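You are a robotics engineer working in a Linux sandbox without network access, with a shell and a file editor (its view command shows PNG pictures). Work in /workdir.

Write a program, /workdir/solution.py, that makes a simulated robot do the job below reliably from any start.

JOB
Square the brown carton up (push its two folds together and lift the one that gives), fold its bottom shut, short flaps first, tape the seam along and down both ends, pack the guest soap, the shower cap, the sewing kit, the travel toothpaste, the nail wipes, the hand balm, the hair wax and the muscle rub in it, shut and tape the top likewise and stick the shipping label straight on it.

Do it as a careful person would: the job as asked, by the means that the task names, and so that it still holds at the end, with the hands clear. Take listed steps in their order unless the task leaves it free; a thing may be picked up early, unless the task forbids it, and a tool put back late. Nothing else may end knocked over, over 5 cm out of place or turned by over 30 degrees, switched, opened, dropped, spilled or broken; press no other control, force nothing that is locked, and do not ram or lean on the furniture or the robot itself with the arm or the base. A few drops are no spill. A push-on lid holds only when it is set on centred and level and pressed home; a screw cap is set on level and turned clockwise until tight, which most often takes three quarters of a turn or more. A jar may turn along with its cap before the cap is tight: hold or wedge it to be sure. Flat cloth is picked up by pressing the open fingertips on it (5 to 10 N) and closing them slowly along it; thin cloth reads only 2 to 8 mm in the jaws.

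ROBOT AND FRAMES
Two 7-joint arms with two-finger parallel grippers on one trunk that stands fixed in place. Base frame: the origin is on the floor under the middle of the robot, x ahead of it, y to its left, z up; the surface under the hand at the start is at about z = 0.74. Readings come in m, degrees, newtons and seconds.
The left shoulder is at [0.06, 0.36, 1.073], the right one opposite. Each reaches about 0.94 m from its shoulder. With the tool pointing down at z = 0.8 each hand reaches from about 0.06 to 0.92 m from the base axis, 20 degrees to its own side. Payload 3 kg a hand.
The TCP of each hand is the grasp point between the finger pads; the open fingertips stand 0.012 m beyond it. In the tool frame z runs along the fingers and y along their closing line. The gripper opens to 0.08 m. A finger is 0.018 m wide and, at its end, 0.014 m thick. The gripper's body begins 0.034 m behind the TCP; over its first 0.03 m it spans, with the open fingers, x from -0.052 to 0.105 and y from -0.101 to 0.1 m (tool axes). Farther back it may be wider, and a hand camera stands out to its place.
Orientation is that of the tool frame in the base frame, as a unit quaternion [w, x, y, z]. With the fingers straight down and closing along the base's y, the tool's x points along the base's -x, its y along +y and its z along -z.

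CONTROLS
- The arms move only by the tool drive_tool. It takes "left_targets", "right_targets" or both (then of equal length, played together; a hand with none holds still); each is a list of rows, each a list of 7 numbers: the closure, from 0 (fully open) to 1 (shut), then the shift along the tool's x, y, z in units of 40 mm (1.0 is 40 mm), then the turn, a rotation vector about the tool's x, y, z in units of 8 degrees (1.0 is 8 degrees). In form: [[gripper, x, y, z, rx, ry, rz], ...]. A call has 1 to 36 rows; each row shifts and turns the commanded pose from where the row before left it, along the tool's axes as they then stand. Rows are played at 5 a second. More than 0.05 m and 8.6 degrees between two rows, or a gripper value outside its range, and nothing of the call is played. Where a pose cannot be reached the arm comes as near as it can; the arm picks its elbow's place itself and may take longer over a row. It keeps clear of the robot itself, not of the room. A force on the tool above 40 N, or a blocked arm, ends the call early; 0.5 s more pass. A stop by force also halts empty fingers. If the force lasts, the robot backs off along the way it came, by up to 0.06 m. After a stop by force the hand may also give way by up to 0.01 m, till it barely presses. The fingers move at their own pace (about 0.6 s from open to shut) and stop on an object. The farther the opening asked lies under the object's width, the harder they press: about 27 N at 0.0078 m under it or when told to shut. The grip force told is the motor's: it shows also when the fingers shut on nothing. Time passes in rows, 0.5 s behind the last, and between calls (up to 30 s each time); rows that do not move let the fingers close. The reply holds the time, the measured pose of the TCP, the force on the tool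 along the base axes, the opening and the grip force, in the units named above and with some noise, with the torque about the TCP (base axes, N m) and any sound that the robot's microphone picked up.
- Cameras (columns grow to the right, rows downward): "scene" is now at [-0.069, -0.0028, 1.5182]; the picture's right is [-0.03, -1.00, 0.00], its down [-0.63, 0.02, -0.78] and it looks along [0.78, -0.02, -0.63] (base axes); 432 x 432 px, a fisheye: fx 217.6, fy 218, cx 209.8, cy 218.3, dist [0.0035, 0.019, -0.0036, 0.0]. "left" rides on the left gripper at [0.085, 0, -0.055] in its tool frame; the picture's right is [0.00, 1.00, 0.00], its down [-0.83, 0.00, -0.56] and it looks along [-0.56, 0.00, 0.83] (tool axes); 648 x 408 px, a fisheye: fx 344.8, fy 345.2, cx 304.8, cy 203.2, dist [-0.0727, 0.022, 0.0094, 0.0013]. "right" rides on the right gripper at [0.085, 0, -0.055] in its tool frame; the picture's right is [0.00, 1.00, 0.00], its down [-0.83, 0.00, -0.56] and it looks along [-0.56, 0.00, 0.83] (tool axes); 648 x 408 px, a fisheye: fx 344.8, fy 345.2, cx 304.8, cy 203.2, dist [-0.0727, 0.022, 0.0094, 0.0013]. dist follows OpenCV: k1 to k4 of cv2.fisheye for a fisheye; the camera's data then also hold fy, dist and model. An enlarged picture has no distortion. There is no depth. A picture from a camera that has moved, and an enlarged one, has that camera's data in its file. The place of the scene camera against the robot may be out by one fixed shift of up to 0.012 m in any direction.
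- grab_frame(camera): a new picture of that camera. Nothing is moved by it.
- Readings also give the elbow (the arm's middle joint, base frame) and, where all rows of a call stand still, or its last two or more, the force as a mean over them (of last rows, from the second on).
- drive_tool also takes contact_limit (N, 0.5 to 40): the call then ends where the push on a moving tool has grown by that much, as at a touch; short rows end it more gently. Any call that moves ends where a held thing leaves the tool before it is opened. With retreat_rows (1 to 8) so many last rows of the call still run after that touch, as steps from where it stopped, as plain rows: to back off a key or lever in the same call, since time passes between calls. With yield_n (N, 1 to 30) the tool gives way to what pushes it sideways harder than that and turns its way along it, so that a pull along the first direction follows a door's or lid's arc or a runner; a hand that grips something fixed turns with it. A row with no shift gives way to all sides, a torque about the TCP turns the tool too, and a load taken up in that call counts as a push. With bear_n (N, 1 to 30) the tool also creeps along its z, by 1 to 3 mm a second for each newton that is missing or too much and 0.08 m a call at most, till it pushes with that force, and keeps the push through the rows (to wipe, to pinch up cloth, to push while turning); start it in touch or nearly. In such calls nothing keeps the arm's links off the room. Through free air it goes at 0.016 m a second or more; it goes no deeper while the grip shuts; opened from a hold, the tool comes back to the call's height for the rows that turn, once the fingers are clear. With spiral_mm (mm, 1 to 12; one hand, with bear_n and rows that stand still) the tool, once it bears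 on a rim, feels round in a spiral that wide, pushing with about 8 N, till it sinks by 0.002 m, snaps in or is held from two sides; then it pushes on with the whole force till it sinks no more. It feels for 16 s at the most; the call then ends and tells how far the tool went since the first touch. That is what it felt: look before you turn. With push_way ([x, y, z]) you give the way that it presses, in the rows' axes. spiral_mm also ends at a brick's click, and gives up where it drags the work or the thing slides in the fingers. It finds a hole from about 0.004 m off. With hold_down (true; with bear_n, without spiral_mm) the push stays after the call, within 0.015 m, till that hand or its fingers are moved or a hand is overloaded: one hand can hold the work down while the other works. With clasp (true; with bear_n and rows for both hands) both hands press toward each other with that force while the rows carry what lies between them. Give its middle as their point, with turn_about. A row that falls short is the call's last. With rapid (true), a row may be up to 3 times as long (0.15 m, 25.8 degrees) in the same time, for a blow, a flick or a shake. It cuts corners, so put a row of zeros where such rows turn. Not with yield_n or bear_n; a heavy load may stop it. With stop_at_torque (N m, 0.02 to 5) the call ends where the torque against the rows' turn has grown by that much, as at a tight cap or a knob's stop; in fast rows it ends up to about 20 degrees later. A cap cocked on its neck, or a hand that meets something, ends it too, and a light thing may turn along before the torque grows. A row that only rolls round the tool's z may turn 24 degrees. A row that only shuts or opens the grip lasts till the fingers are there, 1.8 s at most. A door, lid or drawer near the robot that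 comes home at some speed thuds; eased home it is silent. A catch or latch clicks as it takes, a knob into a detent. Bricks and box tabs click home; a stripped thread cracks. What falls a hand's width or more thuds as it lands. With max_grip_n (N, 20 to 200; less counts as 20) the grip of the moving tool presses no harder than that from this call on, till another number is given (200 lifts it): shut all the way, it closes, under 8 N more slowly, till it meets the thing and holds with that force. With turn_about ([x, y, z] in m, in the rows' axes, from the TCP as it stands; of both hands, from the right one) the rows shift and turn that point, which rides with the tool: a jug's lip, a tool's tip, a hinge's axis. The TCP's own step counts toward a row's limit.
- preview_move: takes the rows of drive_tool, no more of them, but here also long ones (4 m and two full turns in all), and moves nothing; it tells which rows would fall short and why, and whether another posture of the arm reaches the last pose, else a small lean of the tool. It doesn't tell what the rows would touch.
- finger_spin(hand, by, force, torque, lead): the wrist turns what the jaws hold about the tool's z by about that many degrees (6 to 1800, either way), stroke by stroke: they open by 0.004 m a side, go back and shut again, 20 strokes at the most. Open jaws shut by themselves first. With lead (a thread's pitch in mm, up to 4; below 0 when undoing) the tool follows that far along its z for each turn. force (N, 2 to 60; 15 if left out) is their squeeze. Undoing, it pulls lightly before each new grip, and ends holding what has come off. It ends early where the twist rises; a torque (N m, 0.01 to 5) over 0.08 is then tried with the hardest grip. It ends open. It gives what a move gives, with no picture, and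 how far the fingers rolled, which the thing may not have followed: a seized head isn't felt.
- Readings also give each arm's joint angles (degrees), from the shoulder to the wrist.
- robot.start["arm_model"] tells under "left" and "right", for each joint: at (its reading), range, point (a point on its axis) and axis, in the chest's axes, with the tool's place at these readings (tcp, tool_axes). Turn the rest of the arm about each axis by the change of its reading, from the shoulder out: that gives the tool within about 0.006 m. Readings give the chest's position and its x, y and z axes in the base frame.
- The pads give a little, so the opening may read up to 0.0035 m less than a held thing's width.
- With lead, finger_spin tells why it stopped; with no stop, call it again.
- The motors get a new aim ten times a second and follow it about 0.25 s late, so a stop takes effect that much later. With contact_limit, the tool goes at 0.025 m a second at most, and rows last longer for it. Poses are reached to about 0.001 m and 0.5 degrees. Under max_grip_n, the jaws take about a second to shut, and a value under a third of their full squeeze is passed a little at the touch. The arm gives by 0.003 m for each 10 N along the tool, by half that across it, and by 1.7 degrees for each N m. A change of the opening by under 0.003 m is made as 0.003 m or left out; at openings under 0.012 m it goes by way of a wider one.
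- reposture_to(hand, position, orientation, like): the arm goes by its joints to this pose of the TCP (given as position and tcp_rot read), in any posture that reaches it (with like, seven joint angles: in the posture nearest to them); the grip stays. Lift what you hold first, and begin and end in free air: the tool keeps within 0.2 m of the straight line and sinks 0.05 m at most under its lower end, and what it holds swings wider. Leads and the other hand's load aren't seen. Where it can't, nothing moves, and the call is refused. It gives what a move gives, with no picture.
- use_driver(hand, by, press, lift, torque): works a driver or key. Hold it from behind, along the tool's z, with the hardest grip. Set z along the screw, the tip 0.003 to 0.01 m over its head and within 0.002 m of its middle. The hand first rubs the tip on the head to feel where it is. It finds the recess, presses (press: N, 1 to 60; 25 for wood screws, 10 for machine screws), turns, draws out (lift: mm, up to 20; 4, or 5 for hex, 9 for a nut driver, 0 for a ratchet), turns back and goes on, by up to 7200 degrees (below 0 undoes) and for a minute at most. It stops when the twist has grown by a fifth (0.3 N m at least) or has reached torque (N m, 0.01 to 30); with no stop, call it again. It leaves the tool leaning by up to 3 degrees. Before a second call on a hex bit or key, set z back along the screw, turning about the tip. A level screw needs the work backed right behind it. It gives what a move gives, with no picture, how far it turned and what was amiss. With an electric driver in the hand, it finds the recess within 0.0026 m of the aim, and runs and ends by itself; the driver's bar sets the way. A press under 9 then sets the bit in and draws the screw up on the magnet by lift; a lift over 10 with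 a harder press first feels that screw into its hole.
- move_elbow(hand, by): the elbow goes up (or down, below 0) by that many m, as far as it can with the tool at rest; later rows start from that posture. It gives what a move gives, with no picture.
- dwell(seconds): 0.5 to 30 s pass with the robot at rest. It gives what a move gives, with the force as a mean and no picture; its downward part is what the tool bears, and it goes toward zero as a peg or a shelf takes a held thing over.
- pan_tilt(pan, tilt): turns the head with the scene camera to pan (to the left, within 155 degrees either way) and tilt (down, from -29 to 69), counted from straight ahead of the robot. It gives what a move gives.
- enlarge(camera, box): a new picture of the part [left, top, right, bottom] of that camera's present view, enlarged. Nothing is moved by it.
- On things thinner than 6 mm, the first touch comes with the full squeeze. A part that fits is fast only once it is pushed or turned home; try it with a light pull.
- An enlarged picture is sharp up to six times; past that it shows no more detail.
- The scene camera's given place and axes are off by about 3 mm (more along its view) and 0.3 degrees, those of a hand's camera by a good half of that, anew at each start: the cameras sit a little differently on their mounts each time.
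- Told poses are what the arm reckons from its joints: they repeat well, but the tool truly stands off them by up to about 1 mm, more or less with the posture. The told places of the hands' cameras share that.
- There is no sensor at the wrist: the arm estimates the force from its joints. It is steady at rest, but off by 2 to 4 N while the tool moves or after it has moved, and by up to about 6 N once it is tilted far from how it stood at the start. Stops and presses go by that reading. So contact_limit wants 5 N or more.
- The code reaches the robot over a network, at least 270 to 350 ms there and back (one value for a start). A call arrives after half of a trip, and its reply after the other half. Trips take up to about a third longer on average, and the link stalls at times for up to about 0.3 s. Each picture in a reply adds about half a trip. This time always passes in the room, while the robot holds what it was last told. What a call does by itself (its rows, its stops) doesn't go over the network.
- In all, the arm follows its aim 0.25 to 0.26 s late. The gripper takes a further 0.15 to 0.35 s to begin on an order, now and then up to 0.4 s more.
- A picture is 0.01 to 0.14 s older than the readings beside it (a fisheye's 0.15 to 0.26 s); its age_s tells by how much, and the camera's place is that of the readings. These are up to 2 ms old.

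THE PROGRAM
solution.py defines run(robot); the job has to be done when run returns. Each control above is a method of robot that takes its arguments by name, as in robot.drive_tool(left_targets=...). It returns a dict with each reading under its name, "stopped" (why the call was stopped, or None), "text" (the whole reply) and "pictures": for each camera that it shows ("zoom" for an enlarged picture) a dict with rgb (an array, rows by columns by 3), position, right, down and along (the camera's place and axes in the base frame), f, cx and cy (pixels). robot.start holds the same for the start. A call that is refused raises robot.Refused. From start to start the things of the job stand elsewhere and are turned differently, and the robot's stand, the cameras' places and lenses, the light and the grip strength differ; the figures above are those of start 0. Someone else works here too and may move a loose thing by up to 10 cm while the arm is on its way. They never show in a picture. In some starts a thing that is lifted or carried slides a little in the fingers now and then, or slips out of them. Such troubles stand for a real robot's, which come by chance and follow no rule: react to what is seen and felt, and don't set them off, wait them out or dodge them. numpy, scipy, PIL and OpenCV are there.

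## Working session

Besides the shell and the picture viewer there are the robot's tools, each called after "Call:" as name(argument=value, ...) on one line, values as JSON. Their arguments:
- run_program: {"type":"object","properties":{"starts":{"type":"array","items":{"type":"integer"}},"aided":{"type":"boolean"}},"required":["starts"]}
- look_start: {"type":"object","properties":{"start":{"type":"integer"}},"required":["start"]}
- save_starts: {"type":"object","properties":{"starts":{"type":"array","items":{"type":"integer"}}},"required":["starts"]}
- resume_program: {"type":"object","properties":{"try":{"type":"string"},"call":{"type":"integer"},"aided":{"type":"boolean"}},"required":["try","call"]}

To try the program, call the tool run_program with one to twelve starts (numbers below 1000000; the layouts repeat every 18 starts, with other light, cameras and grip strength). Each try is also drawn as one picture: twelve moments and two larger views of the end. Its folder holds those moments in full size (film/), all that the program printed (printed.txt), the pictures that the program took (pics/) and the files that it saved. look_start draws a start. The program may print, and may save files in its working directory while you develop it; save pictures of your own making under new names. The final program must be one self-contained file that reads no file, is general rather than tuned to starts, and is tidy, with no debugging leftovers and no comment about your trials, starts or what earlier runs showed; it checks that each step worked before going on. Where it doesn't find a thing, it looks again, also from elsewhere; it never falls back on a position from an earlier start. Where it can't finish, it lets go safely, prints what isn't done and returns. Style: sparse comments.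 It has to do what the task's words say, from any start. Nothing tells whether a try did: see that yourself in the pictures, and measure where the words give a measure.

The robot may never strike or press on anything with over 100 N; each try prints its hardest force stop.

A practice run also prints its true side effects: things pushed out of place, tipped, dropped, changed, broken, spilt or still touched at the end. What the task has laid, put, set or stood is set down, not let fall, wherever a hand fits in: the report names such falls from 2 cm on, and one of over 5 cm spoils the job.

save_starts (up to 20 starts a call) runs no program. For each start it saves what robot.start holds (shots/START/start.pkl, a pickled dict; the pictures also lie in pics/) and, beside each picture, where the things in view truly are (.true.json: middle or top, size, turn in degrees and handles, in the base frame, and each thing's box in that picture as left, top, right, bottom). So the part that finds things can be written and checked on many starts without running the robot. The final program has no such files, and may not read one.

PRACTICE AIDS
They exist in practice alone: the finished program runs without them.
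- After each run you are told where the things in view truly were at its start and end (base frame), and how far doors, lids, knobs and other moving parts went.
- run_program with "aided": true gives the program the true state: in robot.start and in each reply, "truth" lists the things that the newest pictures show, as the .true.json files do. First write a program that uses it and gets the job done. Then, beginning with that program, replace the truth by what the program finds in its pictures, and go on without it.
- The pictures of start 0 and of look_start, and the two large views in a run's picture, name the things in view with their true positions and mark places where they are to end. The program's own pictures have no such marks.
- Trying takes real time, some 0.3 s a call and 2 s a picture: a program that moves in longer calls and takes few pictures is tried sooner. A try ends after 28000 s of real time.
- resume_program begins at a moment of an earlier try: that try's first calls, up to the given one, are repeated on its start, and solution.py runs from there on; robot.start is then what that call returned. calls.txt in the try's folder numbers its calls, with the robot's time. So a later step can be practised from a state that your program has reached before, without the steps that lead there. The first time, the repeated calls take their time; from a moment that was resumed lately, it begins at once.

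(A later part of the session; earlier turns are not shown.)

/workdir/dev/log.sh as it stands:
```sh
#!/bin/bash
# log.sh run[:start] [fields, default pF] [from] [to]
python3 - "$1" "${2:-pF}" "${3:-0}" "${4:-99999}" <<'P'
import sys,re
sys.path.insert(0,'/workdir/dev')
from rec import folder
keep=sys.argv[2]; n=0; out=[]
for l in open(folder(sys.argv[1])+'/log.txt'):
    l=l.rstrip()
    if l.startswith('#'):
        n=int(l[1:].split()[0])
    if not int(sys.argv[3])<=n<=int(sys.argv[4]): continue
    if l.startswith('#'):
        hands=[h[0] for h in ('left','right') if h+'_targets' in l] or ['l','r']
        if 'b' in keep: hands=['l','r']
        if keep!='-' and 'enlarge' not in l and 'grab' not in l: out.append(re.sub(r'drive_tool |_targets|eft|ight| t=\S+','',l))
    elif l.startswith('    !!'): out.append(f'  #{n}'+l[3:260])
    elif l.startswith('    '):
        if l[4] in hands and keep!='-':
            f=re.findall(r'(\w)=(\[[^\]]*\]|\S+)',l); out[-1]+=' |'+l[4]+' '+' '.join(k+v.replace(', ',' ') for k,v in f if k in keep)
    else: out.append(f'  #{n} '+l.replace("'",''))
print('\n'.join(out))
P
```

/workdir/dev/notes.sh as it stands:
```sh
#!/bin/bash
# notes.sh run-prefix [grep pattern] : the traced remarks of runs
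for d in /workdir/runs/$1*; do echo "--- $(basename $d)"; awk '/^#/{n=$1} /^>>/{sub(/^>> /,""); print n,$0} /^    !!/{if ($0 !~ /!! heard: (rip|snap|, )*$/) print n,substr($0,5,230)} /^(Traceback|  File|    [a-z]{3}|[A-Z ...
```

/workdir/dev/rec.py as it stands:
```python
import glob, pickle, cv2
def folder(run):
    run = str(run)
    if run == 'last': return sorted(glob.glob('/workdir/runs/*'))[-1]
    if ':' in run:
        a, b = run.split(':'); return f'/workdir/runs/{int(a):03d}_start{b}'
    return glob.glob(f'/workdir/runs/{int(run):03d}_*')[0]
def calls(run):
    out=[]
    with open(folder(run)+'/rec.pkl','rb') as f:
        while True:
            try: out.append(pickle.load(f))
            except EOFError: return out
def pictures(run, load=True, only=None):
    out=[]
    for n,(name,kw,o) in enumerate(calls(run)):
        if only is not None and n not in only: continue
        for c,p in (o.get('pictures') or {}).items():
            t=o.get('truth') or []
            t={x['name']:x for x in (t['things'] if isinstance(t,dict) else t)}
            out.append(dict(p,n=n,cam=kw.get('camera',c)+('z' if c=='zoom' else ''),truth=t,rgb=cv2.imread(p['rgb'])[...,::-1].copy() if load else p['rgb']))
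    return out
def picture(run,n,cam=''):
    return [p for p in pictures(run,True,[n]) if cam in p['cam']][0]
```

```bash
cd /workdir; cat src/c_see.py src/d_find.py src/f_plan.py
```

```text
# ---------------------------------------------------------------- pictures

def fill(image, corners, value=1):
    cv2.fillConvexPoly(image, cv2.convexHull(np.int32(corners * 8)), value, shift=3)


def disc(width):
    return cv2.getStructuringElement(cv2.MORPH_ELLIPSE, (width, width))


class View:
    """A hand camera's picture, freed of its distortion, its colours measured against the bare table's."""
    FOCAL, WIDTH, HEIGHT = 320., 900, 520

    def __init__(self, picture, pose, opening):
        self.position = np.array(picture['position'])
        self.axes = np.array([picture['right'], picture['down'], picture['along']])
        x, y = np.meshgrid((np.arange(self.WIDTH) - self.WIDTH / 2) / self.FOCAL,
                           (np.arange(self.HEIGHT) - self.HEIGHT / 2) / self.FOCAL)
        radius = np.hypot(x, y) + 1e-9
        angle = np.arctan(radius)
        scale = angle * np.polyval([*picture['dist'][::-1], 1], angle ** 2) / radius
        u = np.float32(picture['cx'] + picture['f'] * x * scale)
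        v = np.float32(picture['cy'] + picture['fy'] * y * scale)
        rows, columns = picture['rgb'].shape[:2]
        own = [np.array([[x, side * (opening / 2 + y), z] for x in (-.01, .01) for y, z in
                         ((-.002, .013), (.015, .013), (-.002, -.01), (.029, -.034), (.006, -.034))])
               for side in (-1, 1)] + [block((0, .022), (-.1, .1), [-.034])]
        self.seen = (u > 0) & (v > 0) & (u < columns - 1) & (v < rows - 1) & ~self.mask(placed(pose, own))
        self.weight = np.float32(self.seen * np.cos(angle) ** 3)
        self.measure_colours(cv2.remap(picture['rgb'], u, v, cv2.INTER_LINEAR))

    def measure_colours(self, rgb):
        g = np.log(cv2.GaussianBlur(np.float32(rgb), (0, 0), .7) + 12)
        tones = np.dstack([g[..., 0] - g[..., 2], 1.5 * g[..., 1] - .75 * (g[..., 0] + g[..., 2]), g.mean(2)])
        blue = self.seen & (tones[..., 0] < -.08) & (abs(tones[..., 1]) < .18) & (tones[..., 2] > 3.9)
        table = np.median(tones[blue], 0) if blue.any() else np.float32([-.2, 0, 4.8])

        def smooth(layer):
            small = cv2.resize(layer, None, fx=1 / 6, fy=1 / 6, interpolation=cv2.INTER_AREA)
            return cv2.resize(cv2.GaussianBlur(small, (0, 0), 4), (self.WIDTH, self.HEIGHT))

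        def near(off, tolerance):
            return self.seen & (np.hypot(off[..., 0], off[..., 1]) < tolerance) & (abs(off[..., 2] + .2) < .6)

        def against(bare):
            bare = cv2.erode(np.float32(bare), disc(5))
            return tones - (smooth(tones * bare[..., None]) + .002 * table) / (smooth(bare)[..., None] + .002)

        edges = np.linalg.norm(cv2.morphologyEx(cv2.GaussianBlur(tones, (0, 0), 1.2), cv2.MORPH_GRADIENT, disc(3)), axis=2)
        even = near(tones - table, .3) & (edges < .015 + 2 * np.median(edges[self.seen]))
        _, patches = cv2.connectedComponents(cv2.erode(np.uint8(even), disc(3)))

        def count(pixels):
            return np.bincount(patches[pixels & (patches > 0)], minlength=patches.max() + 1)[patches]

        large = .15 * count(blue).max()
        bare = count(blue) > large
        bare |= (count(even) > large) & (count(near(against(bare), .08)) > 300)
        warm, green, self.light = against(near(against(bare), .08)).transpose(2, 0, 1)
        odd = np.hypot(warm, green) + np.interp(self.light, (-2, -.8, -.7, 0, 1), (1, -.1, -.1, 0, .3))
        self.thing = cv2.morphologyEx(np.float32(np.clip(odd / .06 - 2, -1, 1)), cv2.MORPH_CLOSE, disc(3))
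        self.hue = np.degrees(np.arctan2(green, warm - .22))
        self.strength = np.hypot(green, warm - .22)

    def coloured(self, hue, strength, light=(-3, 1), tolerance=16):
        lit = (self.light > light[0]) & (self.light < light[1])
        return (abs(wrap(self.hue - hue)) < tolerance) & (self.strength > strength) & lit

    def white(self):
        pale = np.uint8((self.thing > 0) & (self.strength < .3) & (self.light > -.05))
        return cv2.morphologyEx(pale, cv2.MORPH_CLOSE, disc(15)) > 0

    def project(self, points):
        d = (points - self.position) @ self.axes.T
        return d[..., :2] / np.maximum(d[..., 2:], .01) * self.FOCAL + (self.WIDTH / 2, self.HEIGHT / 2)

    def mask(self, parts, margin=0):
        out = np.zeros((self.HEIGHT, self.WIDTH), np.uint8)
        for part in parts:
            fill(out, self.project(part))
        return cv2.dilate(out, disc(2 * margin + 1)) > 0

    def sample(self, layer, points):
        uv = np.float32(self.project(points))
        return cv2.remap(np.float32(layer * self.seen), uv[..., 0], uv[..., 1], cv2.INTER_LINEAR)


class Evidence:
    """For each pixel of some views, from -1 to 1, whether it shows the thing that is looked for."""

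    def __init__(self, views, layer):
        self.views = views
        self.layers = [np.float32(layer(view) * view.weight) for view in views]

    def covered(self, parts):
        total = 0.
        for view, layer in zip(self.views, self.layers):
            outlines = [view.project(part) for part in parts]
            corners = np.vstack(outlines)
            low, high = (np.int32(np.clip(c, 0, (view.WIDTH, view.HEIGHT))) for c in (corners.min(0), corners.max(0) + 2))
            if (high > low).all():
                mask = np.zeros((high - low)[::-1], np.uint8)
                for outline in outlines:
                    fill(mask, outline - low)
                total += cv2.mean(layer[low[1]:high[1], low[0]:high[0]], mask)[0] * cv2.countNonZero(mask)
        return total

    def agreement(self, parts):
        masks = [view.mask(parts) for view in self.views]
        area = sum(view.weight[mask].sum() for view, mask in zip(self.views, masks))
        return sum(layer[mask].sum() for layer, mask in zip(self.layers, masks)) / (area + 20)

    def explains(self, parts):
        share = self.covered(parts) / (sum(layer[layer > 0].sum() for layer in self.layers) + 20)
        return self.agreement(parts) > .45 and share > .5

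    def fit(self, shape, starts, steps, halvings=5):
        """The numbers, from the best of the starts on, for which the shape covers the most evidence."""
        best = np.array(max(starts, key=lambda p: self.covered(shape(*p))), float)
        score = self.covered(shape(*best))
        for level in range(halvings + 1):
            for _ in range(15):
                before = best
                for step in np.diag(steps) / 2 ** level:
                    for trial in (best + step, best - step):
                        if (value := self.covered(shape(*trial))) > score:
                            best, score = trial, value
                            break
                if best is before:
                    break
                while (value := self.covered(shape(*(trial := 2 * best - before)))) > score:
                    before, best, score = best, trial, value
        return best

    def locate(self, parts, x, y, yaws, step=.008):
        """Where a rigid thing stands on the table, and how well the pictures bear that out."""
        pose = flat(*self.fit(lambda *p: placed(flat(*p), parts), [(x, y, yaw) for yaw in yaws], (step, step, 6)))
        return pose, self.agreement(placed(pose, parts))


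class Plan:
    """A grid over the table, seen from above."""
    CELL, CORNER, SIZE = .0025, np.array([.35, -.9]), (320, 640)
    POINTS = np.dstack([*(np.indices(SIZE) * CELL + CORNER[:, None, None]), np.full(SIZE, TABLE)])

    @classmethod
    def of(cls, views, layer, height=0.):
        return np.array([view.sample(layer(view), cls.POINTS + (0, 0, height)) for view in views])

    @classmethod
    def peak(cls, grid, width):
        smooth = cv2.GaussianBlur(np.float32(grid), (0, 0), width / cls.CELL / 3)
        return (*cls.POINTS[np.unravel_index(smooth.argmax(), cls.SIZE)][:2], smooth.max())

    @classmethod
    def around(cls, x, y, radius):
        return np.linalg.norm(cls.POINTS[..., :2] - (x, y), axis=2) < radius

    @classmethod
    def heights(cls, parts):
        grid = np.zeros(cls.SIZE, np.float32)
        for part in sorted(parts, key=lambda p: p[:, 2].max()):
            fill(grid, (part[:, 1::-1] - cls.CORNER[::-1]) / cls.CELL, float(part[:, 2].max() - TABLE))
        return grid

    @classmethod
    def at(cls, grid, points):
        index = np.clip(np.rint((points[..., :2] - cls.CORNER) / cls.CELL), 0, np.array(cls.SIZE) - 1).astype(int)
        return grid[index[..., 0], index[..., 1]]

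    @classmethod
    def depth(cls, region):
        return cv2.distanceTransform(np.uint8(region), cv2.DIST_L2, 5) * cls.CELL

    @classmethod
    def grown(cls, grid, by):
        return cv2.dilate(np.float32(grid), disc(2 * round(by / cls.CELL) + 1))


# ---------------------------------------------------------------- finding things

def find_table(views):
    bare = cv2.erode(np.uint8((Plan.of(views, lambda v: v.thing) < -.5).any(0)), disc(5))
    _, labels, stats, _ = cv2.connectedComponentsWithStats(bare)
    if len(stats) < 2:
        raise Trouble('the table is not in view')
    large = np.flatnonzero(stats[1:, cv2.CC_STAT_AREA] > .15 * stats[1:, cv2.CC_STAT_AREA].max()) + 1
    table = np.zeros(Plan.SIZE, np.uint8)
    fill(table, cv2.boxPoints(cv2.minAreaRect(cv2.findNonZero(np.uint8(np.isin(labels, large))))))
    return cv2.dilate(table, disc(5)) > 0


def over(view, region):
    """The pixels whose rays meet the table's plane within a region of the plan."""
    x, y = np.meshgrid(np.arange(view.WIDTH) - view.WIDTH / 2, np.arange(view.HEIGHT) - view.HEIGHT / 2)
    rays = np.dstack([x, y, np.full(x.shape, view.FOCAL)]) @ view.axes
    reach = (TABLE - view.position[2]) / np.minimum(rays[..., 2:], -1e-3)
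    return Plan.at(region, view.position + rays * reach) > 0


def card_evidence(views, table, others):
    def layer(view):
        card = view.coloured(CARD_HUE, .3)
        return np.where(card, over(view, table) & ~view.mask(others), np.minimum(view.thing, -.2))
    return Evidence(views, layer)


def find_gun(views, table, expected=None):
    def red(view):
        return view.coloured(GUN_HUE, .6)
    x, y, _ = Plan.peak(Plan.of(views, red, .053).sum(0) * table, .07)
    starts = [(*apply(flat(x, y, yaw), (-.034, -.009, 0))[:2], yaw) for yaw in range(-180, 180, 10)]
    if expected is not None:
        starts.append((*expected[:2, 3], yaw_of(expected)))
    evidence = Evidence(views, lambda v: 2. * red(v) - 1)
    pose = flat(*evidence.fit(lambda *p: placed(flat(*p), GUN_RED), starts, (.004, .004, 3)))
    return pose if evidence.agreement(placed(pose, GUN_RED)) > .5 else None


def narrow(region, width):
    """The parts of a region of the plan that are nowhere as wide as that."""
    wide = cv2.morphologyEx(np.uint8(region), cv2.MORPH_OPEN, disc(round(width / Plan.CELL)))
    return region & (Plan.grown(wide, .005) == 0)


def find_label(views, table):
    """A white patch of the label's width, with the dark feeder round it."""
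    whites = [cv2.morphologyEx(white, cv2.MORPH_CLOSE, disc(9)) > .5 for white in Plan.of(views, View.white, LABEL_HEIGHT)]
    dark = Plan.of(views, lambda v: (v.light < -.45) & (v.strength < .3), LABEL_HEIGHT).max(0)
    inner = sum(Plan.depth(narrow(white, .095) & table) > .025 for white in (*whites, np.any(whites, 0)))
    x, y, likeness = Plan.peak(inner * cv2.GaussianBlur(dark, (0, 0), 15), .06)
    pose, fit = Evidence(views, lambda v: 2. * v.white() - 1).locate(LABEL, x, y, range(-75, 90, 15))
    return flat(*pose[:2, 3], wrap(yaw_of(pose), 180)) if likeness > .08 and fit > .35 else None


def find_stuck_label(views, place):
    """How far the label is turned from the place where it should stick, if it is there."""
    def shape(x, y, yaw):
        return placed(place @ flat(x, y, yaw, -LABEL_HEIGHT), LABEL)
    evidence = Evidence(views, lambda v: 2. * v.white() - 1)
    best = evidence.fit(shape, [(0, 0, 0)], (.008, .008, 6))
    return best[2] if evidence.agreement(shape(*best)) > .2 else None


def find_tube(views, table, others):
    """The pose of the carton that lies on its side, and the angle between its walls."""
    evidence = card_evidence(views, table, others)
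    x, y, _ = Plan.peak(Plan.of(views, lambda v: v.coloured(CARD_HUE, .3)).sum(0) * table, .25)

    def shape(x, y, yaw, angle):
        return placed(flat(x, y, yaw), tube_shape(max(angle, 0)))

    def refined(yaw):
        starts = [(x - back, y + WIDE / 2 * cos(angle), yaw, angle) for back in (0, .06) for angle in (1, 30, 55, 80)]
        return evidence.fit(shape, starts, (.02, .02, 6, 8), 6)
    *pose, angle = best = max(map(refined, (-25, 0, 25)), key=lambda p: evidence.covered(shape(*p)))
    return (flat(*pose), max(angle, 0)) if abs(pose[2]) < 60 and evidence.explains(shape(*best)) else None


def fold_height(view, hand):
    """How far up the fingers of the hand at this pose the card between them reaches."""
    points = [[(HALF_FINGER, y, TIP - height) for y in np.linspace(-.02, .02, 9)] for height in np.arange(0, .02, .001)]
    return .001 * view.sample(view.coloured(CARD_HUE, .3), apply(hand, points)).mean(1).sum()


def find_carton(views, table, others, height, expected, guesses):
    """The pose of the middle of the upright carton, and the angles of its upper flaps, from some guesses at these."""
    evidence = card_evidence(views, table, others)
    x, y, _ = Plan.peak(Plan.of(views, lambda v: v.coloured(CARD_HUE, .3), height).prod(0) * table, .2)
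    starts = [(*expected[:2, 3], yaw_of(expected))] + [(x, y, yaw_of(expected) + yaw) for yaw in range(-90, 90, 15)]

    def shape(x, y, yaw, *flaps):
        return placed(flat(x, y, yaw, TABLE + height), carton_shape(height, np.clip(flaps, -100, 90)))

    def refined(flaps):
        pose = evidence.fit(lambda *p: shape(*p, *flaps), starts, (.008, .008, 4), 3)
        return evidence.fit(shape, [(*pose, *flaps)], (.004, .004, 2, 16, 16, 16, 16), 4)
    best = max(map(refined, guesses), key=lambda p: evidence.covered(shape(*p)))
    if not evidence.explains(shape(*best)):
        return None
    return flat(*best[:3], TABLE + height), np.clip(best[3:], -100, 90)


def find_clutter(views, table, known):
    """Heights for whatever else hides the table: the wider, the taller it is taken to be."""
    bare = (Plan.of(views, lambda v: v.thing) < -.5).any(0) | (Plan.grown(Plan.heights(known), .015) > 0)
    return 3 * np.maximum(Plan.depth(~bare) - .008, 0) * table


def good_evidence(views, table, others):
    return Evidence(views, lambda v: np.where(over(v, table) & ~v.mask(others), v.thing, np.minimum(v.thing, 0)))


def find_goods(views, table, others, names, unmarked=None):
    """Each good by its colour among the small things on the table, then its place by its outline.

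    `unmarked` gives, for a good that may have toppled, the region where any small thing left over counts as that good."""
    free = {view: ~view.mask(others, 4) for view in views}
    solid = Plan.of(views, lambda v: v.thing * free[v], .018)
    inner = (Plan.depth(table) > .012) & (Plan.POINTS[..., 0] < 1.08)
    small = narrow((solid.min(0) > -.3) & (solid.max(0) > .3) & inner, .08)
    small = cv2.morphologyEx(np.uint8(small), cv2.MORPH_OPEN, disc(7))
    looks = Plan.of(views, free.get, .018).sum(0) + .5
    tinted = {name: Plan.of(views, lambda v: v.coloured(*colour, 8) & free[v], size[2] - .006).sum(0) / looks
              for name, (size, *colour) in GOODS.items() if name in names}
    order = sorted(tinted, key=lambda name: -Plan.peak(tinted[name] * small, .05)[2])
    evidence, goods = good_evidence(views, table, others), {}
    for name, signs in [(name, tinted[name]) for name in order] + list((unmarked or {}).items()):
        size = GOODS[name][0]
        good = Good(name, size, size[0] == size[1], np.eye(4))
        for _ in range(3):
            x, y, amount = Plan.peak(signs * small, .05)
            if name in goods or amount < .006:
                break
            x, y, _ = Plan.peak(small * Plan.around(x, y, .04), .05)
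            small *= ~Plan.around(x, y, size[0] / 2 + .006)
            if evidence.locate(good.shape(), x, y, range(0, 180, 15), .004)[1] > .45:
                goods[name], good.pose = good, flat(x, y, 0)
    goods = [goods[name] for name in GOODS if name in goods]
    rough = {good: [apply(good.pose, drum(0, 0, .012, (0, .02)))] for good in goods}
    for _ in range(2):
        for good in goods:
            evidence = good_evidence(views, table, others + [p for g in goods if g is not good for p in rough[g]])
            good.pose, _ = evidence.locate(good.shape(np.eye(4)), *good.pose[:2, 3], range(0, 180, 15))
            rough[good] = good.shape()
    return goods


# ---------------------------------------------------------------- choosing grips and places

@dataclass
class Grip:
    hand: str
    pose: np.ndarray  # of the tool, in the good's frame
    width: float
    opening: float
    cost: float


class Obstacles:
    def __init__(self, heights):
        self.heights = heights
        self.tight, self.roomy = Plan.grown(heights, .003), Plan.grown(heights, .01)

    def cost(self, hand, poses, opening, limit=.708):
        """For each pose of the tool: 0 where the hand has room, 1 where it has little, else infinite."""
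        cost = np.full(len(poses), np.inf)
        fine = reachable(hand, poses, limit) & reachable(hand, raised(poses, .18), limit)
        points = hand_points(opening) @ poses[fine, :3, :3].transpose(0, 2, 1) + poses[fine, None, :3, 3]
        tight, roomy = ((points[..., 2] - TABLE - Plan.at(grid, points)).min(1) > .002 for grid in (self.tight, self.roomy))
        cost[fine] = np.where(roomy, 0, np.where(tight, 1, np.inf))
        return cost


def grips(good, obstacles, packing, limit=.708):
    """The ways to take a good where it stands, the best first.

    For packing it is taken across, high up and nearly from above, so that it hangs low under the upright hand."""
    length, width, height = good.size
    steepest = (15 if good.round else 25) if packing else 45
    ways = [(heading, width, 0) for heading in range(0, 360, 15 if good.round else 180)]
    if not good.round and not packing and length < .072:
        ways += [(90, length, 1), (270, length, 1)]
    level = min(height + (.004 if packing else -.002), .032)
    found = []
    for hand in SIDE:
        for heading, across, penalty in ways:
            most = .004 if good.round else (length + width - across) / 2 - .012
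            offsets = [BERTHS[good.name][2]] if packing else np.linspace(-most, most, 5)
            tries = [(lean, offset) for lean in range(-steepest, steepest + 1, 5) for offset in offsets
                     if not packing or offset * sin(lean) > -.0025]
            poses = np.array([turn('z', heading) @ tool((-offset, 0, level), 0, lean) for lean, offset in tries])
            for slack in (.024, .012):
                opening = min(across + slack, .08)
                costs = obstacles.cost(hand, good.pose @ poses, opening, limit) + abs(twist(hand, good.pose @ poses)) / 300
                costs += [abs(lean) / 30 + abs(offset) * 40 - 60 * (opening - across) + penalty for lean, offset in tries]
                best = costs.argmin()
                if costs[best] < np.inf:
                    far_side = SIDE[hand] * good.pose[1, 3] < -.02
                    found.append(Grip(hand, poses[best], across, opening, costs[best] + far_side))
    return sorted(found, key=lambda grip: grip.cost)


def free_place(good, grip, now, later, allowed):
    """The best place within `allowed` to which this grip can bring the good now, and from which it can be packed later."""
    length, width, height = good.size
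    cells = Plan.POINTS[::5, ::5][allowed[::5, ::5]]
    places = np.repeat([turn('z', yaw) for yaw in range(0, 360, 30)], len(cells), 0)
    places[:, :3, 3] = np.tile(cells, (12, 1))
    foot = drum(0, 0, width / 2, [0]) if good.round else block(np.linspace(-.5, .5, 7) * length, (-width / 2, width / 2), [0])
    foot = foot @ places[:, :3, :3].transpose(0, 2, 1) + places[:, None, :3, 3]
    gap = Plan.at(Plan.depth(now.heights < .002), foot).min(1)
    fine = Plan.at(allowed, foot).all(1) & (gap > .012)
    places, gap = places[fine], gap[fine]
    cost = now.cost(grip.hand, places @ grip.pose, grip.opening) + np.interp(gap, (.012, .036, .1), (2, 0, .6))
    cost += np.min([later.cost(grip.hand, places @ tool((0, 0, height - .002), heading), width + .024)
                    for heading in range(0, 360, 90 if good.round else 180)], 0)
    cost += abs(twist(grip.hand, places @ grip.pose) - twist(grip.hand, good.pose @ grip.pose)) / 400
    cost += np.linalg.norm(places[:, :2, 3] - good.pose[:2, 3], axis=1)
    return (cost.min(), places[cost.argmin()]) if len(cost) else (np.inf, None)


def pull(good, obstacles):
    """A hand, its shut fingertips' pose on the good's top, and the poses through which they draw it within reach."""
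    hand = 'left' if good.pose[1, 3] > 0 else 'right'
    out = from_shoulder(hand, good.pose[:3, 3])
    outward = np.degrees(np.arctan2(out[1], out[0]))
    middle = good.pose[:3, 3] + (0, 0, good.size[2])
    presses = np.array([fingertip(middle - short * np.array([*way(outward), 0]), outward + 180 + aside, -lean, 1)
                        for short in (0, .004, .008) for lean in (30, 35, 40, 45) for aside in (0, -15, 15)])
    fine = obstacles.cost(hand, presses, 0, .712) < np.inf
    if not fine.any():
        return None
    press = inverse(good.pose) @ presses[fine.argmax()]
    for distance in (.04, .06, .08, .1):
        for aside in (0, -30, 30, -60, 60):
            for spin in [0] if good.round else (0, -20, 20, -40, 40):
                end = shift(*-distance * way(outward + aside), 0) @ good.pose @ turn('z', spin)
                path = np.array([blend(good.pose, end, share) for share in np.linspace(0, 1, 6)])
                clear = not any(Plan.at(obstacles.heights, good.shape(pose)[0]).any() for pose in path[1:])
                if clear and (obstacles.cost(hand, path @ press, 0, .712) < np.inf).all():
                    if grips(Good(good.name, good.size, good.round, end), obstacles, False, .698):
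                        return hand, press, path
```

```bash
cd /workdir; dev/log.sh 087:53 pFw 372 400; echo; cat dev/show.py | head -40; ls runs/087*53*/ ; ls runs/087*53*/film
```

```text
#372 r=19 |r p[0.6571 -0.334 0.9685] F[-1.1 -1.6 -3.9] w0.027
#373 r=5 |r p[0.6771 -0.3358 0.8] F[-2.4 -1.6 -2.2] w0.027
#374 r=7 |r p[0.6767 -0.3364 0.7691] F[-1.7 0.2 -3.6] w0.0267
#375 r=4 |r p[0.6769 -0.336 0.7696] F[-1.2 -0.5 0.5] w0.0548
#376 r=8 |r p[0.6767 -0.3353 0.9195] F[-1.1 -0.8 0.9] w0.0548
#377 l=3 |l p[0.6477 0.1024 0.9137] F[-3.8 -0.7 -0.2] w0.0575
#378 l=19 r=19 |l p[0.515 0.2396 1.0501] F[-2.4 -2.6 1.6] w0.0 |r p[0.5154 -0.1987 1.0508] F[-0.9 1.3 1.7] w0.0
#379 reposture_to hand=l position=[0.515, 0.23996749999999997, 1.05003] like=[18.799999999999997, -15, 0, 134.0, 0, 61.1, 33.8] orientation=[-0.000299998955006409, -0.0008999968650193558, 0.9999995500030336, -5.293958302604552e-23] |l p[0.5151 0.2403 1.0494] F[-2.0 -1.1 1.2] w0.0 |r p[0.5154 -0.199 1.0507] F[-3.0 -0.9 0.1] w0.0
  #381 >> carton [0.6472 0.0246] 0.5 (0.7 1.1 0.5) z=0.792 [90. 90. 90. 88.] true {f: 90, l: 90, b: 90}
  #381 >> == stick_label t=868.1
#382 l=10 r=10 |l p[0.5503 0.35 0.9988] F[-1.6 -1.5 -1.4] w0.0 |r p[0.7441 -0.4532 0.9553] F[-2.1 -2.1 0.3] w0.0602
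#384 r=14 |r p[0.5999 -0.3998 1.0208] F[-3.0 -0.8 1.7] w0.0602
#385 r=13 |r p[0.709 -0.4536 0.9319] F[-1.9 -2.2 1.8] w0.0602
#386 r=5 |r p[0.7177 -0.4536 0.8559] F[-1.2 -1.4 0.4] w0.0602
#387 r=6 |r p[0.7506 -0.4536 0.8336] F[-1.3 -1.0 1.2] w0.0602
#388 r=4 |r p[0.7511 -0.4536 0.8336] F[-0.8 -4.2 1.0] w0.0003
#389 r=14 |r p[0.7208 -0.4533 0.9532] F[0.3 -0.4 0.3] w0.0003
#390 r=12 |r p[0.5994 -0.3999 1.0206] F[-1.1 -0.5 -0.3] w0.0003
#391 r=30 |r p[0.6001 -0.2995 1.0204] F[-1.6 -2.1 -0.7] w0.0003
#392 r=17 |r p[0.6359 -0.0114 0.9853] F[-1.0 -1.8 0.2] w0.0003
#393 l=18 |l p[0.7198 0.1167 0.9094] F[-3.8 -0.9 1.2] w0.0524
#394 r=18 |r p[0.6101 -0.0118 0.8719] F[-1.4 -2.6 8.4] w0.0003
#395 l=6 |l p[0.7199 0.0167 0.8724] F[-3.4 -0.8 0.0] w0.0524
#396 l=4 |l p[0.7204 0.016 0.8597] F[-6.4 0.7 6.9] w0.0524
#397 r=4 |r p[0.6101 -0.012 0.8719] F[-1.8 -0.7 0.2] w0.0124
#398 r=14 |r p[0.5676 -0.0117 0.8707] F[0.2 0.3 0.5] w0.0124
#399 r=23 |r p[0.6006 -0.2998 1.021] F[-3.0 -0.4 1.7] w0.0124
#400 l=1 |l p[0.7199 0.0161 0.87] F[-3.7 0.5 -0.6] w0.0524

import sys, cv2, numpy as np, glob, os, pickle
# show.py run cols size numbers|ranges|patterns   -> /tmp/a.png
sys.path.insert(0, os.path.dirname(__file__))
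from rec import pictures
run=sys.argv[1]; cols=int(sys.argv[2]); size=int(sys.argv[3])
P=pictures(run, False); fs=[]
for pat in sys.argv[4:] or ['']:
    if pat.isdigit(): fs+=[p for p in P if p['n']==int(pat)]
    elif '-' in pat and pat.replace('-','').isdigit():
        lo,hi=map(int,pat.split('-')); fs+=[p for p in P if lo<=p['n']<=hi]
    else: fs+=[p for p in P if pat in p['cam']]
if os.path.exists('/tmp/a.png'): os.remove('/tmp/a.png')
ims=[]
for p in fs:
    im=cv2.imread(p['rgb'])
    if p['down'][2]>0.05: im=cv2.rotate(im,cv2.ROTATE_180)
    s=size/im.shape[1]
    im=cv2.resize(im,None,fx=s,fy=s,interpolation=cv2.INTER_AREA if s<1 else cv2.INTER_CUBIC)
    cv2.putText(im,f"{p['n']} {p['cam']}",(3,14),0,0.45,(0,255,255),1); ims.append(im)
rows=[]
for i in range(0,len(ims),cols):
    h=max(m.shape[0] for m in ims[i:i+cols]); R=np.zeros((h,size*cols,3),np.uint8)
    for k,m in enumerate(ims[i:i+cols]): R[:m.shape[0],k*size:k*size+m.shape[1]]=m[:,:size]
    rows.append(R)
cv2.imwrite('/tmp/a.png',np.vstack(rows)); print(len(ims))
calls.txt
film
film.png
log.txt
p
pics
printed.txt
rec.pkl
solution.py
00_0s.png
01_36s.png
02_61s.png
03_113s.png
04_167s.png
05_234s.png
06_299s.png
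07_415s.png
08_576s.png
09_753s.png
10_838s.png
11_956s.png
```

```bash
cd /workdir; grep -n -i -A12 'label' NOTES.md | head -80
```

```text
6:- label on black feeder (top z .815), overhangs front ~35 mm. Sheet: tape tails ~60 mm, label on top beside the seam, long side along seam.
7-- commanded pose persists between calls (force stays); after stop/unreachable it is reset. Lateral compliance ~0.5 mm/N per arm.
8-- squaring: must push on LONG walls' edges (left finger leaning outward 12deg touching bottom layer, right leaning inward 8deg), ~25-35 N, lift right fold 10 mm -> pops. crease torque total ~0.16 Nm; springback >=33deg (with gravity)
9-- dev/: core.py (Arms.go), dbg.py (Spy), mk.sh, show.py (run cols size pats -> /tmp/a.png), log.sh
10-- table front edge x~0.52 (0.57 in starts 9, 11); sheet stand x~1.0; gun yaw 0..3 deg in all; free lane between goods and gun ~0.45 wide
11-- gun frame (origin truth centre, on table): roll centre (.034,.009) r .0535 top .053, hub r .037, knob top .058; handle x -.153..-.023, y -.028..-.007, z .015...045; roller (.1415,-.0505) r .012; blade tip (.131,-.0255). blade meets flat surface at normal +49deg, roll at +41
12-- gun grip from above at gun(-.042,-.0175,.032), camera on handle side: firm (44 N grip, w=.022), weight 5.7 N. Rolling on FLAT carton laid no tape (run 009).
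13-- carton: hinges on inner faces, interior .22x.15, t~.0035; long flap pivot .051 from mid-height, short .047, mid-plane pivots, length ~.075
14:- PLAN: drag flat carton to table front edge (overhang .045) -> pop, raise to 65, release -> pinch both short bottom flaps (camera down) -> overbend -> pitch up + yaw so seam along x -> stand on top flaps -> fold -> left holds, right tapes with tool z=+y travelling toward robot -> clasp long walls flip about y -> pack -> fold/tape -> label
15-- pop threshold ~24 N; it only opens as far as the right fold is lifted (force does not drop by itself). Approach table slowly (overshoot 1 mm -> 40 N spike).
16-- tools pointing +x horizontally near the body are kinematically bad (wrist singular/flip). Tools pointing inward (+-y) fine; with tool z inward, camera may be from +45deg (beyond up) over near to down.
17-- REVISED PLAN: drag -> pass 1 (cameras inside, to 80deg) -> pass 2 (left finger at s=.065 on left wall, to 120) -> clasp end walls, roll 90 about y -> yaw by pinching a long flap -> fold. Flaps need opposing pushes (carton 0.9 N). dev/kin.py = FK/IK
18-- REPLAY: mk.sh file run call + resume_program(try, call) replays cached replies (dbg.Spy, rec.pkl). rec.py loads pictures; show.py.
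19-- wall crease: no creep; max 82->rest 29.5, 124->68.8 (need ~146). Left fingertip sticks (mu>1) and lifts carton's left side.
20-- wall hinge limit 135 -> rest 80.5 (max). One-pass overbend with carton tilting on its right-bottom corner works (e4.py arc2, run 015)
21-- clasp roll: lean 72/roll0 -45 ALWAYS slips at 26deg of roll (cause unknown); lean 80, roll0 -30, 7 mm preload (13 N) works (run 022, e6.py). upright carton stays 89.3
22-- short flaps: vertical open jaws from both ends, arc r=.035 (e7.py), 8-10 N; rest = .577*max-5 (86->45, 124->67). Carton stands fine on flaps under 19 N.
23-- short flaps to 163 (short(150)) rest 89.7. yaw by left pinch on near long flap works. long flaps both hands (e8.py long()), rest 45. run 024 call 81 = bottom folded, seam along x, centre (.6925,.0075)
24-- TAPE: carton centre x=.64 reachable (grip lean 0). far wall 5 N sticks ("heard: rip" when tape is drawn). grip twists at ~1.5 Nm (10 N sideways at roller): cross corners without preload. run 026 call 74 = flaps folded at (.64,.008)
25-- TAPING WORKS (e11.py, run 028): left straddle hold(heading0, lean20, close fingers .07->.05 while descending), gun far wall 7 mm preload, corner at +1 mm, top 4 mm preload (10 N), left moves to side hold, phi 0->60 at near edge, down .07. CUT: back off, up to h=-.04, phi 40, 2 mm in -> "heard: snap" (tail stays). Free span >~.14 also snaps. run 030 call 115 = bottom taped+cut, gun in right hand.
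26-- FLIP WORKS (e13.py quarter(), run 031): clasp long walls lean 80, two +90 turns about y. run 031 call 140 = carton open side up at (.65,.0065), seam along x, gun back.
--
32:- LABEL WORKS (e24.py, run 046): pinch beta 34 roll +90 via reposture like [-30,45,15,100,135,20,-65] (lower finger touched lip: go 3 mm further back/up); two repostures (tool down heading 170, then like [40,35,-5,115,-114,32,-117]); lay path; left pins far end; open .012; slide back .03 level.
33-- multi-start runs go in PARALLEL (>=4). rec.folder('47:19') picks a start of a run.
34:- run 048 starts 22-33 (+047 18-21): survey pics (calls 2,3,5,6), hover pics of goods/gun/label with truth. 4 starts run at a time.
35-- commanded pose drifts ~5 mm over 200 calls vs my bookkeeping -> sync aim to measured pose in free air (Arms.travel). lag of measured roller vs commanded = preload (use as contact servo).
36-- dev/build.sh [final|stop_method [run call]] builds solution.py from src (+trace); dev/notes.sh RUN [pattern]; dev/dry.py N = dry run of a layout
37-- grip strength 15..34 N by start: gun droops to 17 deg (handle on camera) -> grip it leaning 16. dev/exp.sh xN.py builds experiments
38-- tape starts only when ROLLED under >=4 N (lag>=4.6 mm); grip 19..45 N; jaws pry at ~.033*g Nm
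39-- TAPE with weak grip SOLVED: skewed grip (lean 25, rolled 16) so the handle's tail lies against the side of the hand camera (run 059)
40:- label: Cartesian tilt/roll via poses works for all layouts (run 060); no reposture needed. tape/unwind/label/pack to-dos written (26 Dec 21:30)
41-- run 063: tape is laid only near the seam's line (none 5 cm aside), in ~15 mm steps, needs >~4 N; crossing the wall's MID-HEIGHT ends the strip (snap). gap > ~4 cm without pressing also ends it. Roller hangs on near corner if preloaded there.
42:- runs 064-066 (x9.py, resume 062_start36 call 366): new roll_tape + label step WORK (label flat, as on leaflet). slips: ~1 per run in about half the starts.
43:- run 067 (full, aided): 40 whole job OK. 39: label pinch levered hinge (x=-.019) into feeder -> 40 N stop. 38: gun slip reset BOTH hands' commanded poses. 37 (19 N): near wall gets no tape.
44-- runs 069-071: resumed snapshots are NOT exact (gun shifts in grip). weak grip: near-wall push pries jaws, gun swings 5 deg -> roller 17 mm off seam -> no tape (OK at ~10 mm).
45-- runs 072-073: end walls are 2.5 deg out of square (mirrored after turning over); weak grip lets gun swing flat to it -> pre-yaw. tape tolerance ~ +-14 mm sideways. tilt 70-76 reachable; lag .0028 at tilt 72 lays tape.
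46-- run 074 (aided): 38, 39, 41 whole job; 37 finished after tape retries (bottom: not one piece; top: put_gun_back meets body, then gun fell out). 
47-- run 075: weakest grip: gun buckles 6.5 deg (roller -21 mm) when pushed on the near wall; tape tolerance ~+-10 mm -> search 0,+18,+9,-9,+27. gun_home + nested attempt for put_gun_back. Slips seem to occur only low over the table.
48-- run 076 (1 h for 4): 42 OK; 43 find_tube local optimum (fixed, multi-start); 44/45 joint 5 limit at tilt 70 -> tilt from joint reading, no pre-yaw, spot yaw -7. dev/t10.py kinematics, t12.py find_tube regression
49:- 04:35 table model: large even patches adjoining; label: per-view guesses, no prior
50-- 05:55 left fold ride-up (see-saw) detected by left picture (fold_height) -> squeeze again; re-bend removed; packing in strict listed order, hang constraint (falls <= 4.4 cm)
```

```bash
cd /workdir; for s in 54 67; do n=$(grep -n '== stick_label' runs/087*$s*/log.txt | head -1 | cut -d: -f1); c=$(head -$n runs/087*$s*/log.txt | grep '^#' | tail -1 | cut -d' ' -f1 | tr -d '#'); dev/log.sh 087:$s pFw $((c+2)) $((c+18)); echo; done; grep -h -i 'label' runs/087*53*/printed.txt; python3 dev/show.py 087:53 1 900 383
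```

```text
#399 r=14 |r p[0.6008 -0.3988 1.0202] F[1.2 1.9 -0.9] w0.0596
#400 r=13 |r p[0.7099 -0.5529 0.9315] F[-1.4 -0.3 0.4] w0.0596
#401 r=5 |r p[0.7175 -0.5529 0.8554] F[0.1 -0.7 -0.9] w0.0596
#402 r=5 |r p[0.7512 -0.5524 0.8332] F[-1.1 -0.1 -0.8] w0.0596
#403 r=4 |r p[0.7508 -0.5524 0.8332] F[-2.5 0.1 -1.1] w0.0003
#404 r=14 |r p[0.721 -0.5527 0.9527] F[0.0 -0.1 -0.9] w0.0003
#405 r=14 |r p[0.5999 -0.3997 1.0199] F[0.0 0.1 -0.4] w0.0003
#406 r=30 |r p[0.6004 -0.2995 1.0203] F[-0.4 -0.4 -1.5] w0.0003
#407 r=18 |r p[0.6382 -0.0273 0.9863] F[-0.7 -0.3 -0.4] w0.0003
#408 l=18 |l p[0.7217 0.1018 0.9104] F[-1.5 2.9 0.3] w0.0524
#409 r=18 |r p[0.612 -0.0278 0.871] F[-1.6 -2.0 4.8] w0.0003
#410 l=6 |l p[0.7212 0.0018 0.8723] F[-0.1 1.6 1.1] w0.0524
#411 l=4 |l p[0.722 0.0018 0.8597] F[-1.8 1.2 9.3] w0.0526
#412 r=4 |r p[0.6117 -0.0274 0.8711] F[-0.6 -0.6 -1.0] w0.0123
#413 r=13 |r p[0.5692 -0.0291 0.8709] F[0.1 0.0 -1.4] w0.0123
#414 r=23 |r p[0.6 -0.2999 1.0202] F[-1.1 2.5 -1.3] w0.0123

#574 r=9 |r p[0.5997 -0.3993 1.0204] F[2.1 0.1 0.1] w0.0599
#575 r=13 |r p[0.75 -0.5093 0.9315] F[0.3 -1.8 2.7] w0.0599
#576 r=5 |r p[0.7588 -0.511 0.8552] F[1.2 -2.1 2.6] w0.0599
#577 r=6 |r p[0.7913 -0.5177 0.8333] F[0.1 -2.4 3.2] w0.0599
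#578 r=4 |r p[0.7912 -0.5177 0.8334] F[-0.2 -2.7 2.9] w0.0004
#579 r=14 |r p[0.7616 -0.5119 0.9531] F[0.2 -2.0 2.2] w0.0004
#580 r=14 |r p[0.6 -0.3991 1.0204] F[2.1 1.5 1.4] w0.0004
#581 r=30 |r p[0.5997 -0.3 1.0202] F[2.6 -0.4 -0.5] w0.0004
#582 r=18 |r p[0.6347 -0.0309 0.9855] F[0.1 -1.3 3.8] w0.0004
#583 l=18 |l p[0.7189 0.0984 0.9108] F[-2.4 1.5 -0.6] w0.0521
#584 r=18 |r p[0.6096 -0.0312 0.8718] F[4.7 -1.0 9.8] w0.0004
#585 l=6 |l p[0.7194 -0.0016 0.8723] F[-2.2 2.2 -0.7] w0.0521
#586 l=4 |l p[0.7191 -0.0018 0.8595] F[-2.3 2.4 10.1] w0.0524
#587 r=4 |r p[0.6092 -0.031 0.8718] F[1.8 -1.1 2.0] w0.0123
#588 r=13 |r p[0.5662 -0.0319 0.8711] F[2.6 -1.6 2.4] w0.0123
#589 r=23 |r p[0.6006 -0.2996 1.0205] F[1.4 1.1 1.3] w0.0123

1
```

View /tmp/a.png

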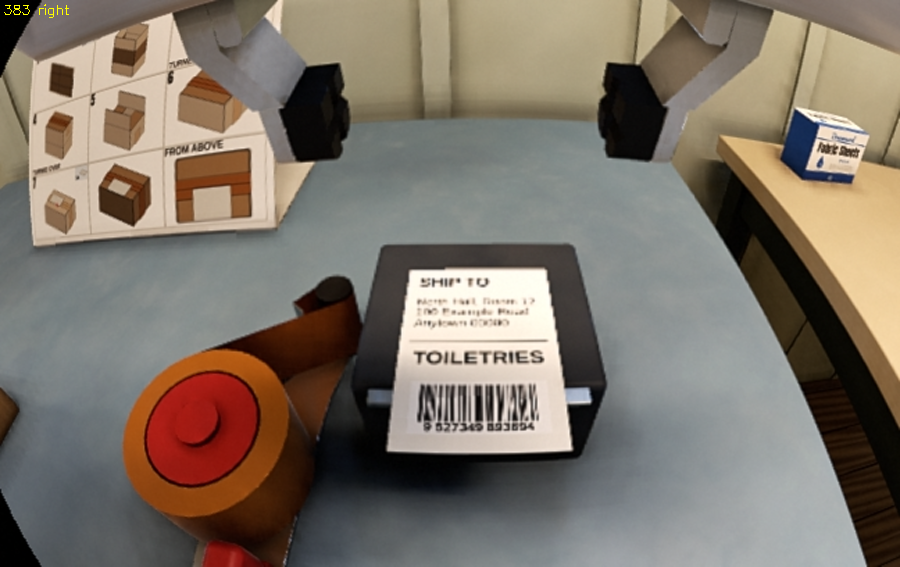

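```bash
cd /workdir; dev/notes.sh 087_start67 . | awk -F'[# ]' '$2>=236 && $2<=475' | cut -c1-220 | grep -v 'carton \[' | head -90
```

```text
#237 == put_in nail wipes t=547.6
#241 at nail wipes left lean 0 (-1.1 2.0 0.0)
#248 == put_in hand balm t=572.3
#252 at hand balm left lean 0 (-1.8 1.5 -0.0)
#255 !! heard: thud | stopped in row 7 (left hand): the held thing left the tool; the commanded pose is now the measured one
#255 TROUBLE in put_in stopped in row 7 (left hand): the held thing left the tool; the commanded pose is now the measured one
#255 == let_go t=587.9
#258 == look_again t=591.9
#264 goods balm(-2.0 1.3 -0.0)  wax(-2.5 2.0 -0.0)  rub(-2.8 2.0 0.0)
#268 == pack t=605.2
#273 at muscle rub left lean 0 (-1.8 1.0 0.0)
#284 at muscle rub left lean 0 (-1.4 1.0 0.0)
#295 at muscle rub left lean 0 (-2.3 1.0 0.0)
#306 at muscle rub left lean 0 (-2.0 1.7 0.0)
#317 at muscle rub left lean 0 (-2.0 1.0 0.0)
#328 at muscle rub left lean 0 (-1.5 1.2 0.0)
#339 at muscle rub left lean 0 (-1.5 1.6 0.0)
#350 at muscle rub left lean 0 (-2.0 0.7 0.0)
#361 at muscle rub left lean 0 (-1.5 1.2 0.0)
#372 at muscle rub left lean 0 (-2.0 0.9 0.0)
#383 at muscle rub left lean 0 (-1.3 1.5 0.0)
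#394 at muscle rub left lean 0 (-1.5 1.5 0.0)
#405 at muscle rub left lean 0 (-1.4 1.1 0.0)
#416 at muscle rub left lean 0 (-1.2 1.5 0.0)
#427 at muscle rub left lean 0 (-2.0 1.1 0.0)
#438 at muscle rub left lean 0 (-1.0 1.1 0.0)
#445 TROUBLE in pack the goods cannot be taken
#445 == let_go t=929.3
#448 == look_again t=933.1
#454 goods balm(-2.2 1.0 -0.0)  wax(-2.8 1.5 0.0)  rub(-1.8 1.5 -0.0)
#458 == pack t=948.0
#463 at hand balm left lean 35 (-0.2 0.0 -0.0)
#470 == put_in hand balm t=977.0
#474 at hand balm left lean 0 (-0.6 0.7 -0.0)
```

```bash
cd /workdir; dev/log.sh 087:54 pFw 26 42 | cut -c1-260
```

```text
#26 l=2 |l p[0.6497 0.3129 0.7844] F[-2.3 -0.2 0.9] w0.0269
#27 l=4 |l p[0.6497 0.3123 0.7648] F[-1.6 -0.1 1.9] w0.0269
#28 l=4 |l p[0.6496 0.3124 0.7648] F[-1.6 -0.1 2.2] w0.0507
#29 l=4 |l p[0.6493 0.3126 0.8799] F[-0.5 1.1 -0.8] w0.0507
#30 l=10 |l p[0.6649 0.2079 0.8199] F[-0.7 -1.2 -0.1] w0.0658
#32 l=4 |l p[0.6641 0.2061 0.7899] F[-0.9 -0.6 1.3] w0.0658
#33 l=1 contact_limit=12 |l p[0.6634 0.2064 0.7741] F[-2.4 0.3 1.7] w0.0658
  #33 !! stopped in row 1 (left hand): the force on the tool passed its limit at 40 N (the readings are from after the stop); the commanded pose is now the measured one
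  #33 >> TROUBLE in approach stopped in row 1 (left hand): the force on the tool passed its limit at 40 N (the readings are from after the stop); the commanded pose is now the measured one
  #33 >> == let_go t=60.9
#34 l=1 r=1 |l p[0.6635 0.2065 0.7837] F[-1.8 -0.3 -0.3] w0.0658 |r p[0.4999 -0.4498 1.0598] F[-1.2 1.0 -0.3] w0.0801
#35 l=8 r=8 |l p[0.6629 0.2067 1.0203] F[0.3 0.4 0.3] w0.0658 |r p[0.4999 -0.4498 1.0602] F[-0.9 1.1 -0.7] w0.0801
#36 l=3 r=3 |l p[0.6028 0.2471 1.03] F[-0.1 -0.6 -0.3] w0.0658 |r p[0.5 -0.4899 1.07] F[-1.2 1.4 -0.5] w0.0801
  #36 >> == look_again t=65.9
#37 l=10 r=10 |l p[0.66 0.3297 1.1101] F[-0.7 -0.5 0.2] w0.0798 |r p[0.6596 -0.1796 1.1102] F[1.6 1.6 0.4] w0.0801
#40 l=8 r=8 |l p[0.66 0.0803 1.1102] F[0.6 -0.2 -1.5] w0.0798 |r p[0.6596 -0.4802 1.11] F[-0.1 1.7 0.8] w0.0801
  #42 >> goods soap(0.8 0.5 -1.5)  cap(-1.0 0.0 -2.0)  kit(-0.0 1.0 -5.6) aste(-0.5 -0.0 0.2) ipes(-1.5 0.0 2.2) balm(0.0 1.3 -0.0)  wax(-0.8 -0.3 -0.0)  rub(2.0 -0.0 0.0)
```

```bash
cd /workdir; dev/notes.sh 087_start54 . | head -24 | cut -c1-220; python3 dev/show.py 087:54 2 700 31 41; cp /tmp/a.png /tmp/b.png; python3 dev/show.py 087:67 2 700 260 263 273 284
```

```text
--- 087_start54
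#6 goods soap(0.3 0.5 0.8)  cap(-0.2 0.5 -0.7)  kit(-0.2 1.5 -0.2) aste(0.2 0.2 -0.1) ipes(-1.3 -1.0 1.4) balm(-1.0 0.8 -0.0)  wax(0.0 -0.0 0.0)  rub(2.5 1.0 -0.0)
#6 survey gun (1.8 2.5 -0.9) label (0.5 1.3 -0.4) flat (0.6 1.5 -0.1) 0 spot [0.645 0.   ]
#6 == make_room t=6.0
#11 at hand balm left lean 0 (-1.0 1.5 -0.0)
#22 at travel toothpaste left lean 0 (-0.1 0.2 -0.1)
#33 !! stopped in row 1 (left hand): the force on the tool passed its limit at 40 N (the readings are from after the stop); the commanded pose is now the measured one
#33 TROUBLE in approach stopped in row 1 (left hand): the force on the tool passed its limit at 40 N (the readings are from after the stop); the commanded pose is now the measured one
TROUBLE in approach stopped in row 1 (left hand): the force on the tool passed its limit at 40 N (the readings are from after the stop); the commanded pose is now the measured one
#33 == let_go t=60.9
#36 == look_again t=65.9
#42 goods soap(0.8 0.5 -1.5)  cap(-1.0 0.0 -2.0)  kit(-0.0 1.0 -5.6) aste(-0.5 -0.0 0.2) ipes(-1.5 0.0 2.2) balm(0.0 1.3 -0.0)  wax(-0.8 -0.3 -0.0)  rub(2.0 -0.0 0.0)
#45 tube [ 0.705 -0.065] 0.8 (0.0 -0.0 0.8) 0 true []
#45 == make_room t=79.5
#50 at sewing kit left lean 0 (-1.0 0.7 -0.6)
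#61 at guest soap left lean 0 (-0.2 1.4 -0.4)
#73 at muscle rub right lean 40 (-2.0 -0.0 0.0)
#85 at nail wipes left lean 20 (-0.9 1.1 0.1)
#92 == slide_flat t=181.8
#99 tube [0.6462 0.035 ] -0.2 none 0 true [2.0]
#104 at shower cap left lean 40 (1.1 -0.2 -0.9)
#111 at shower cap left lean 25 (-0.7 -0.2 -1.6)
#118 == bend_open t=244.4
#122 fold_height 1.0
2
2
```

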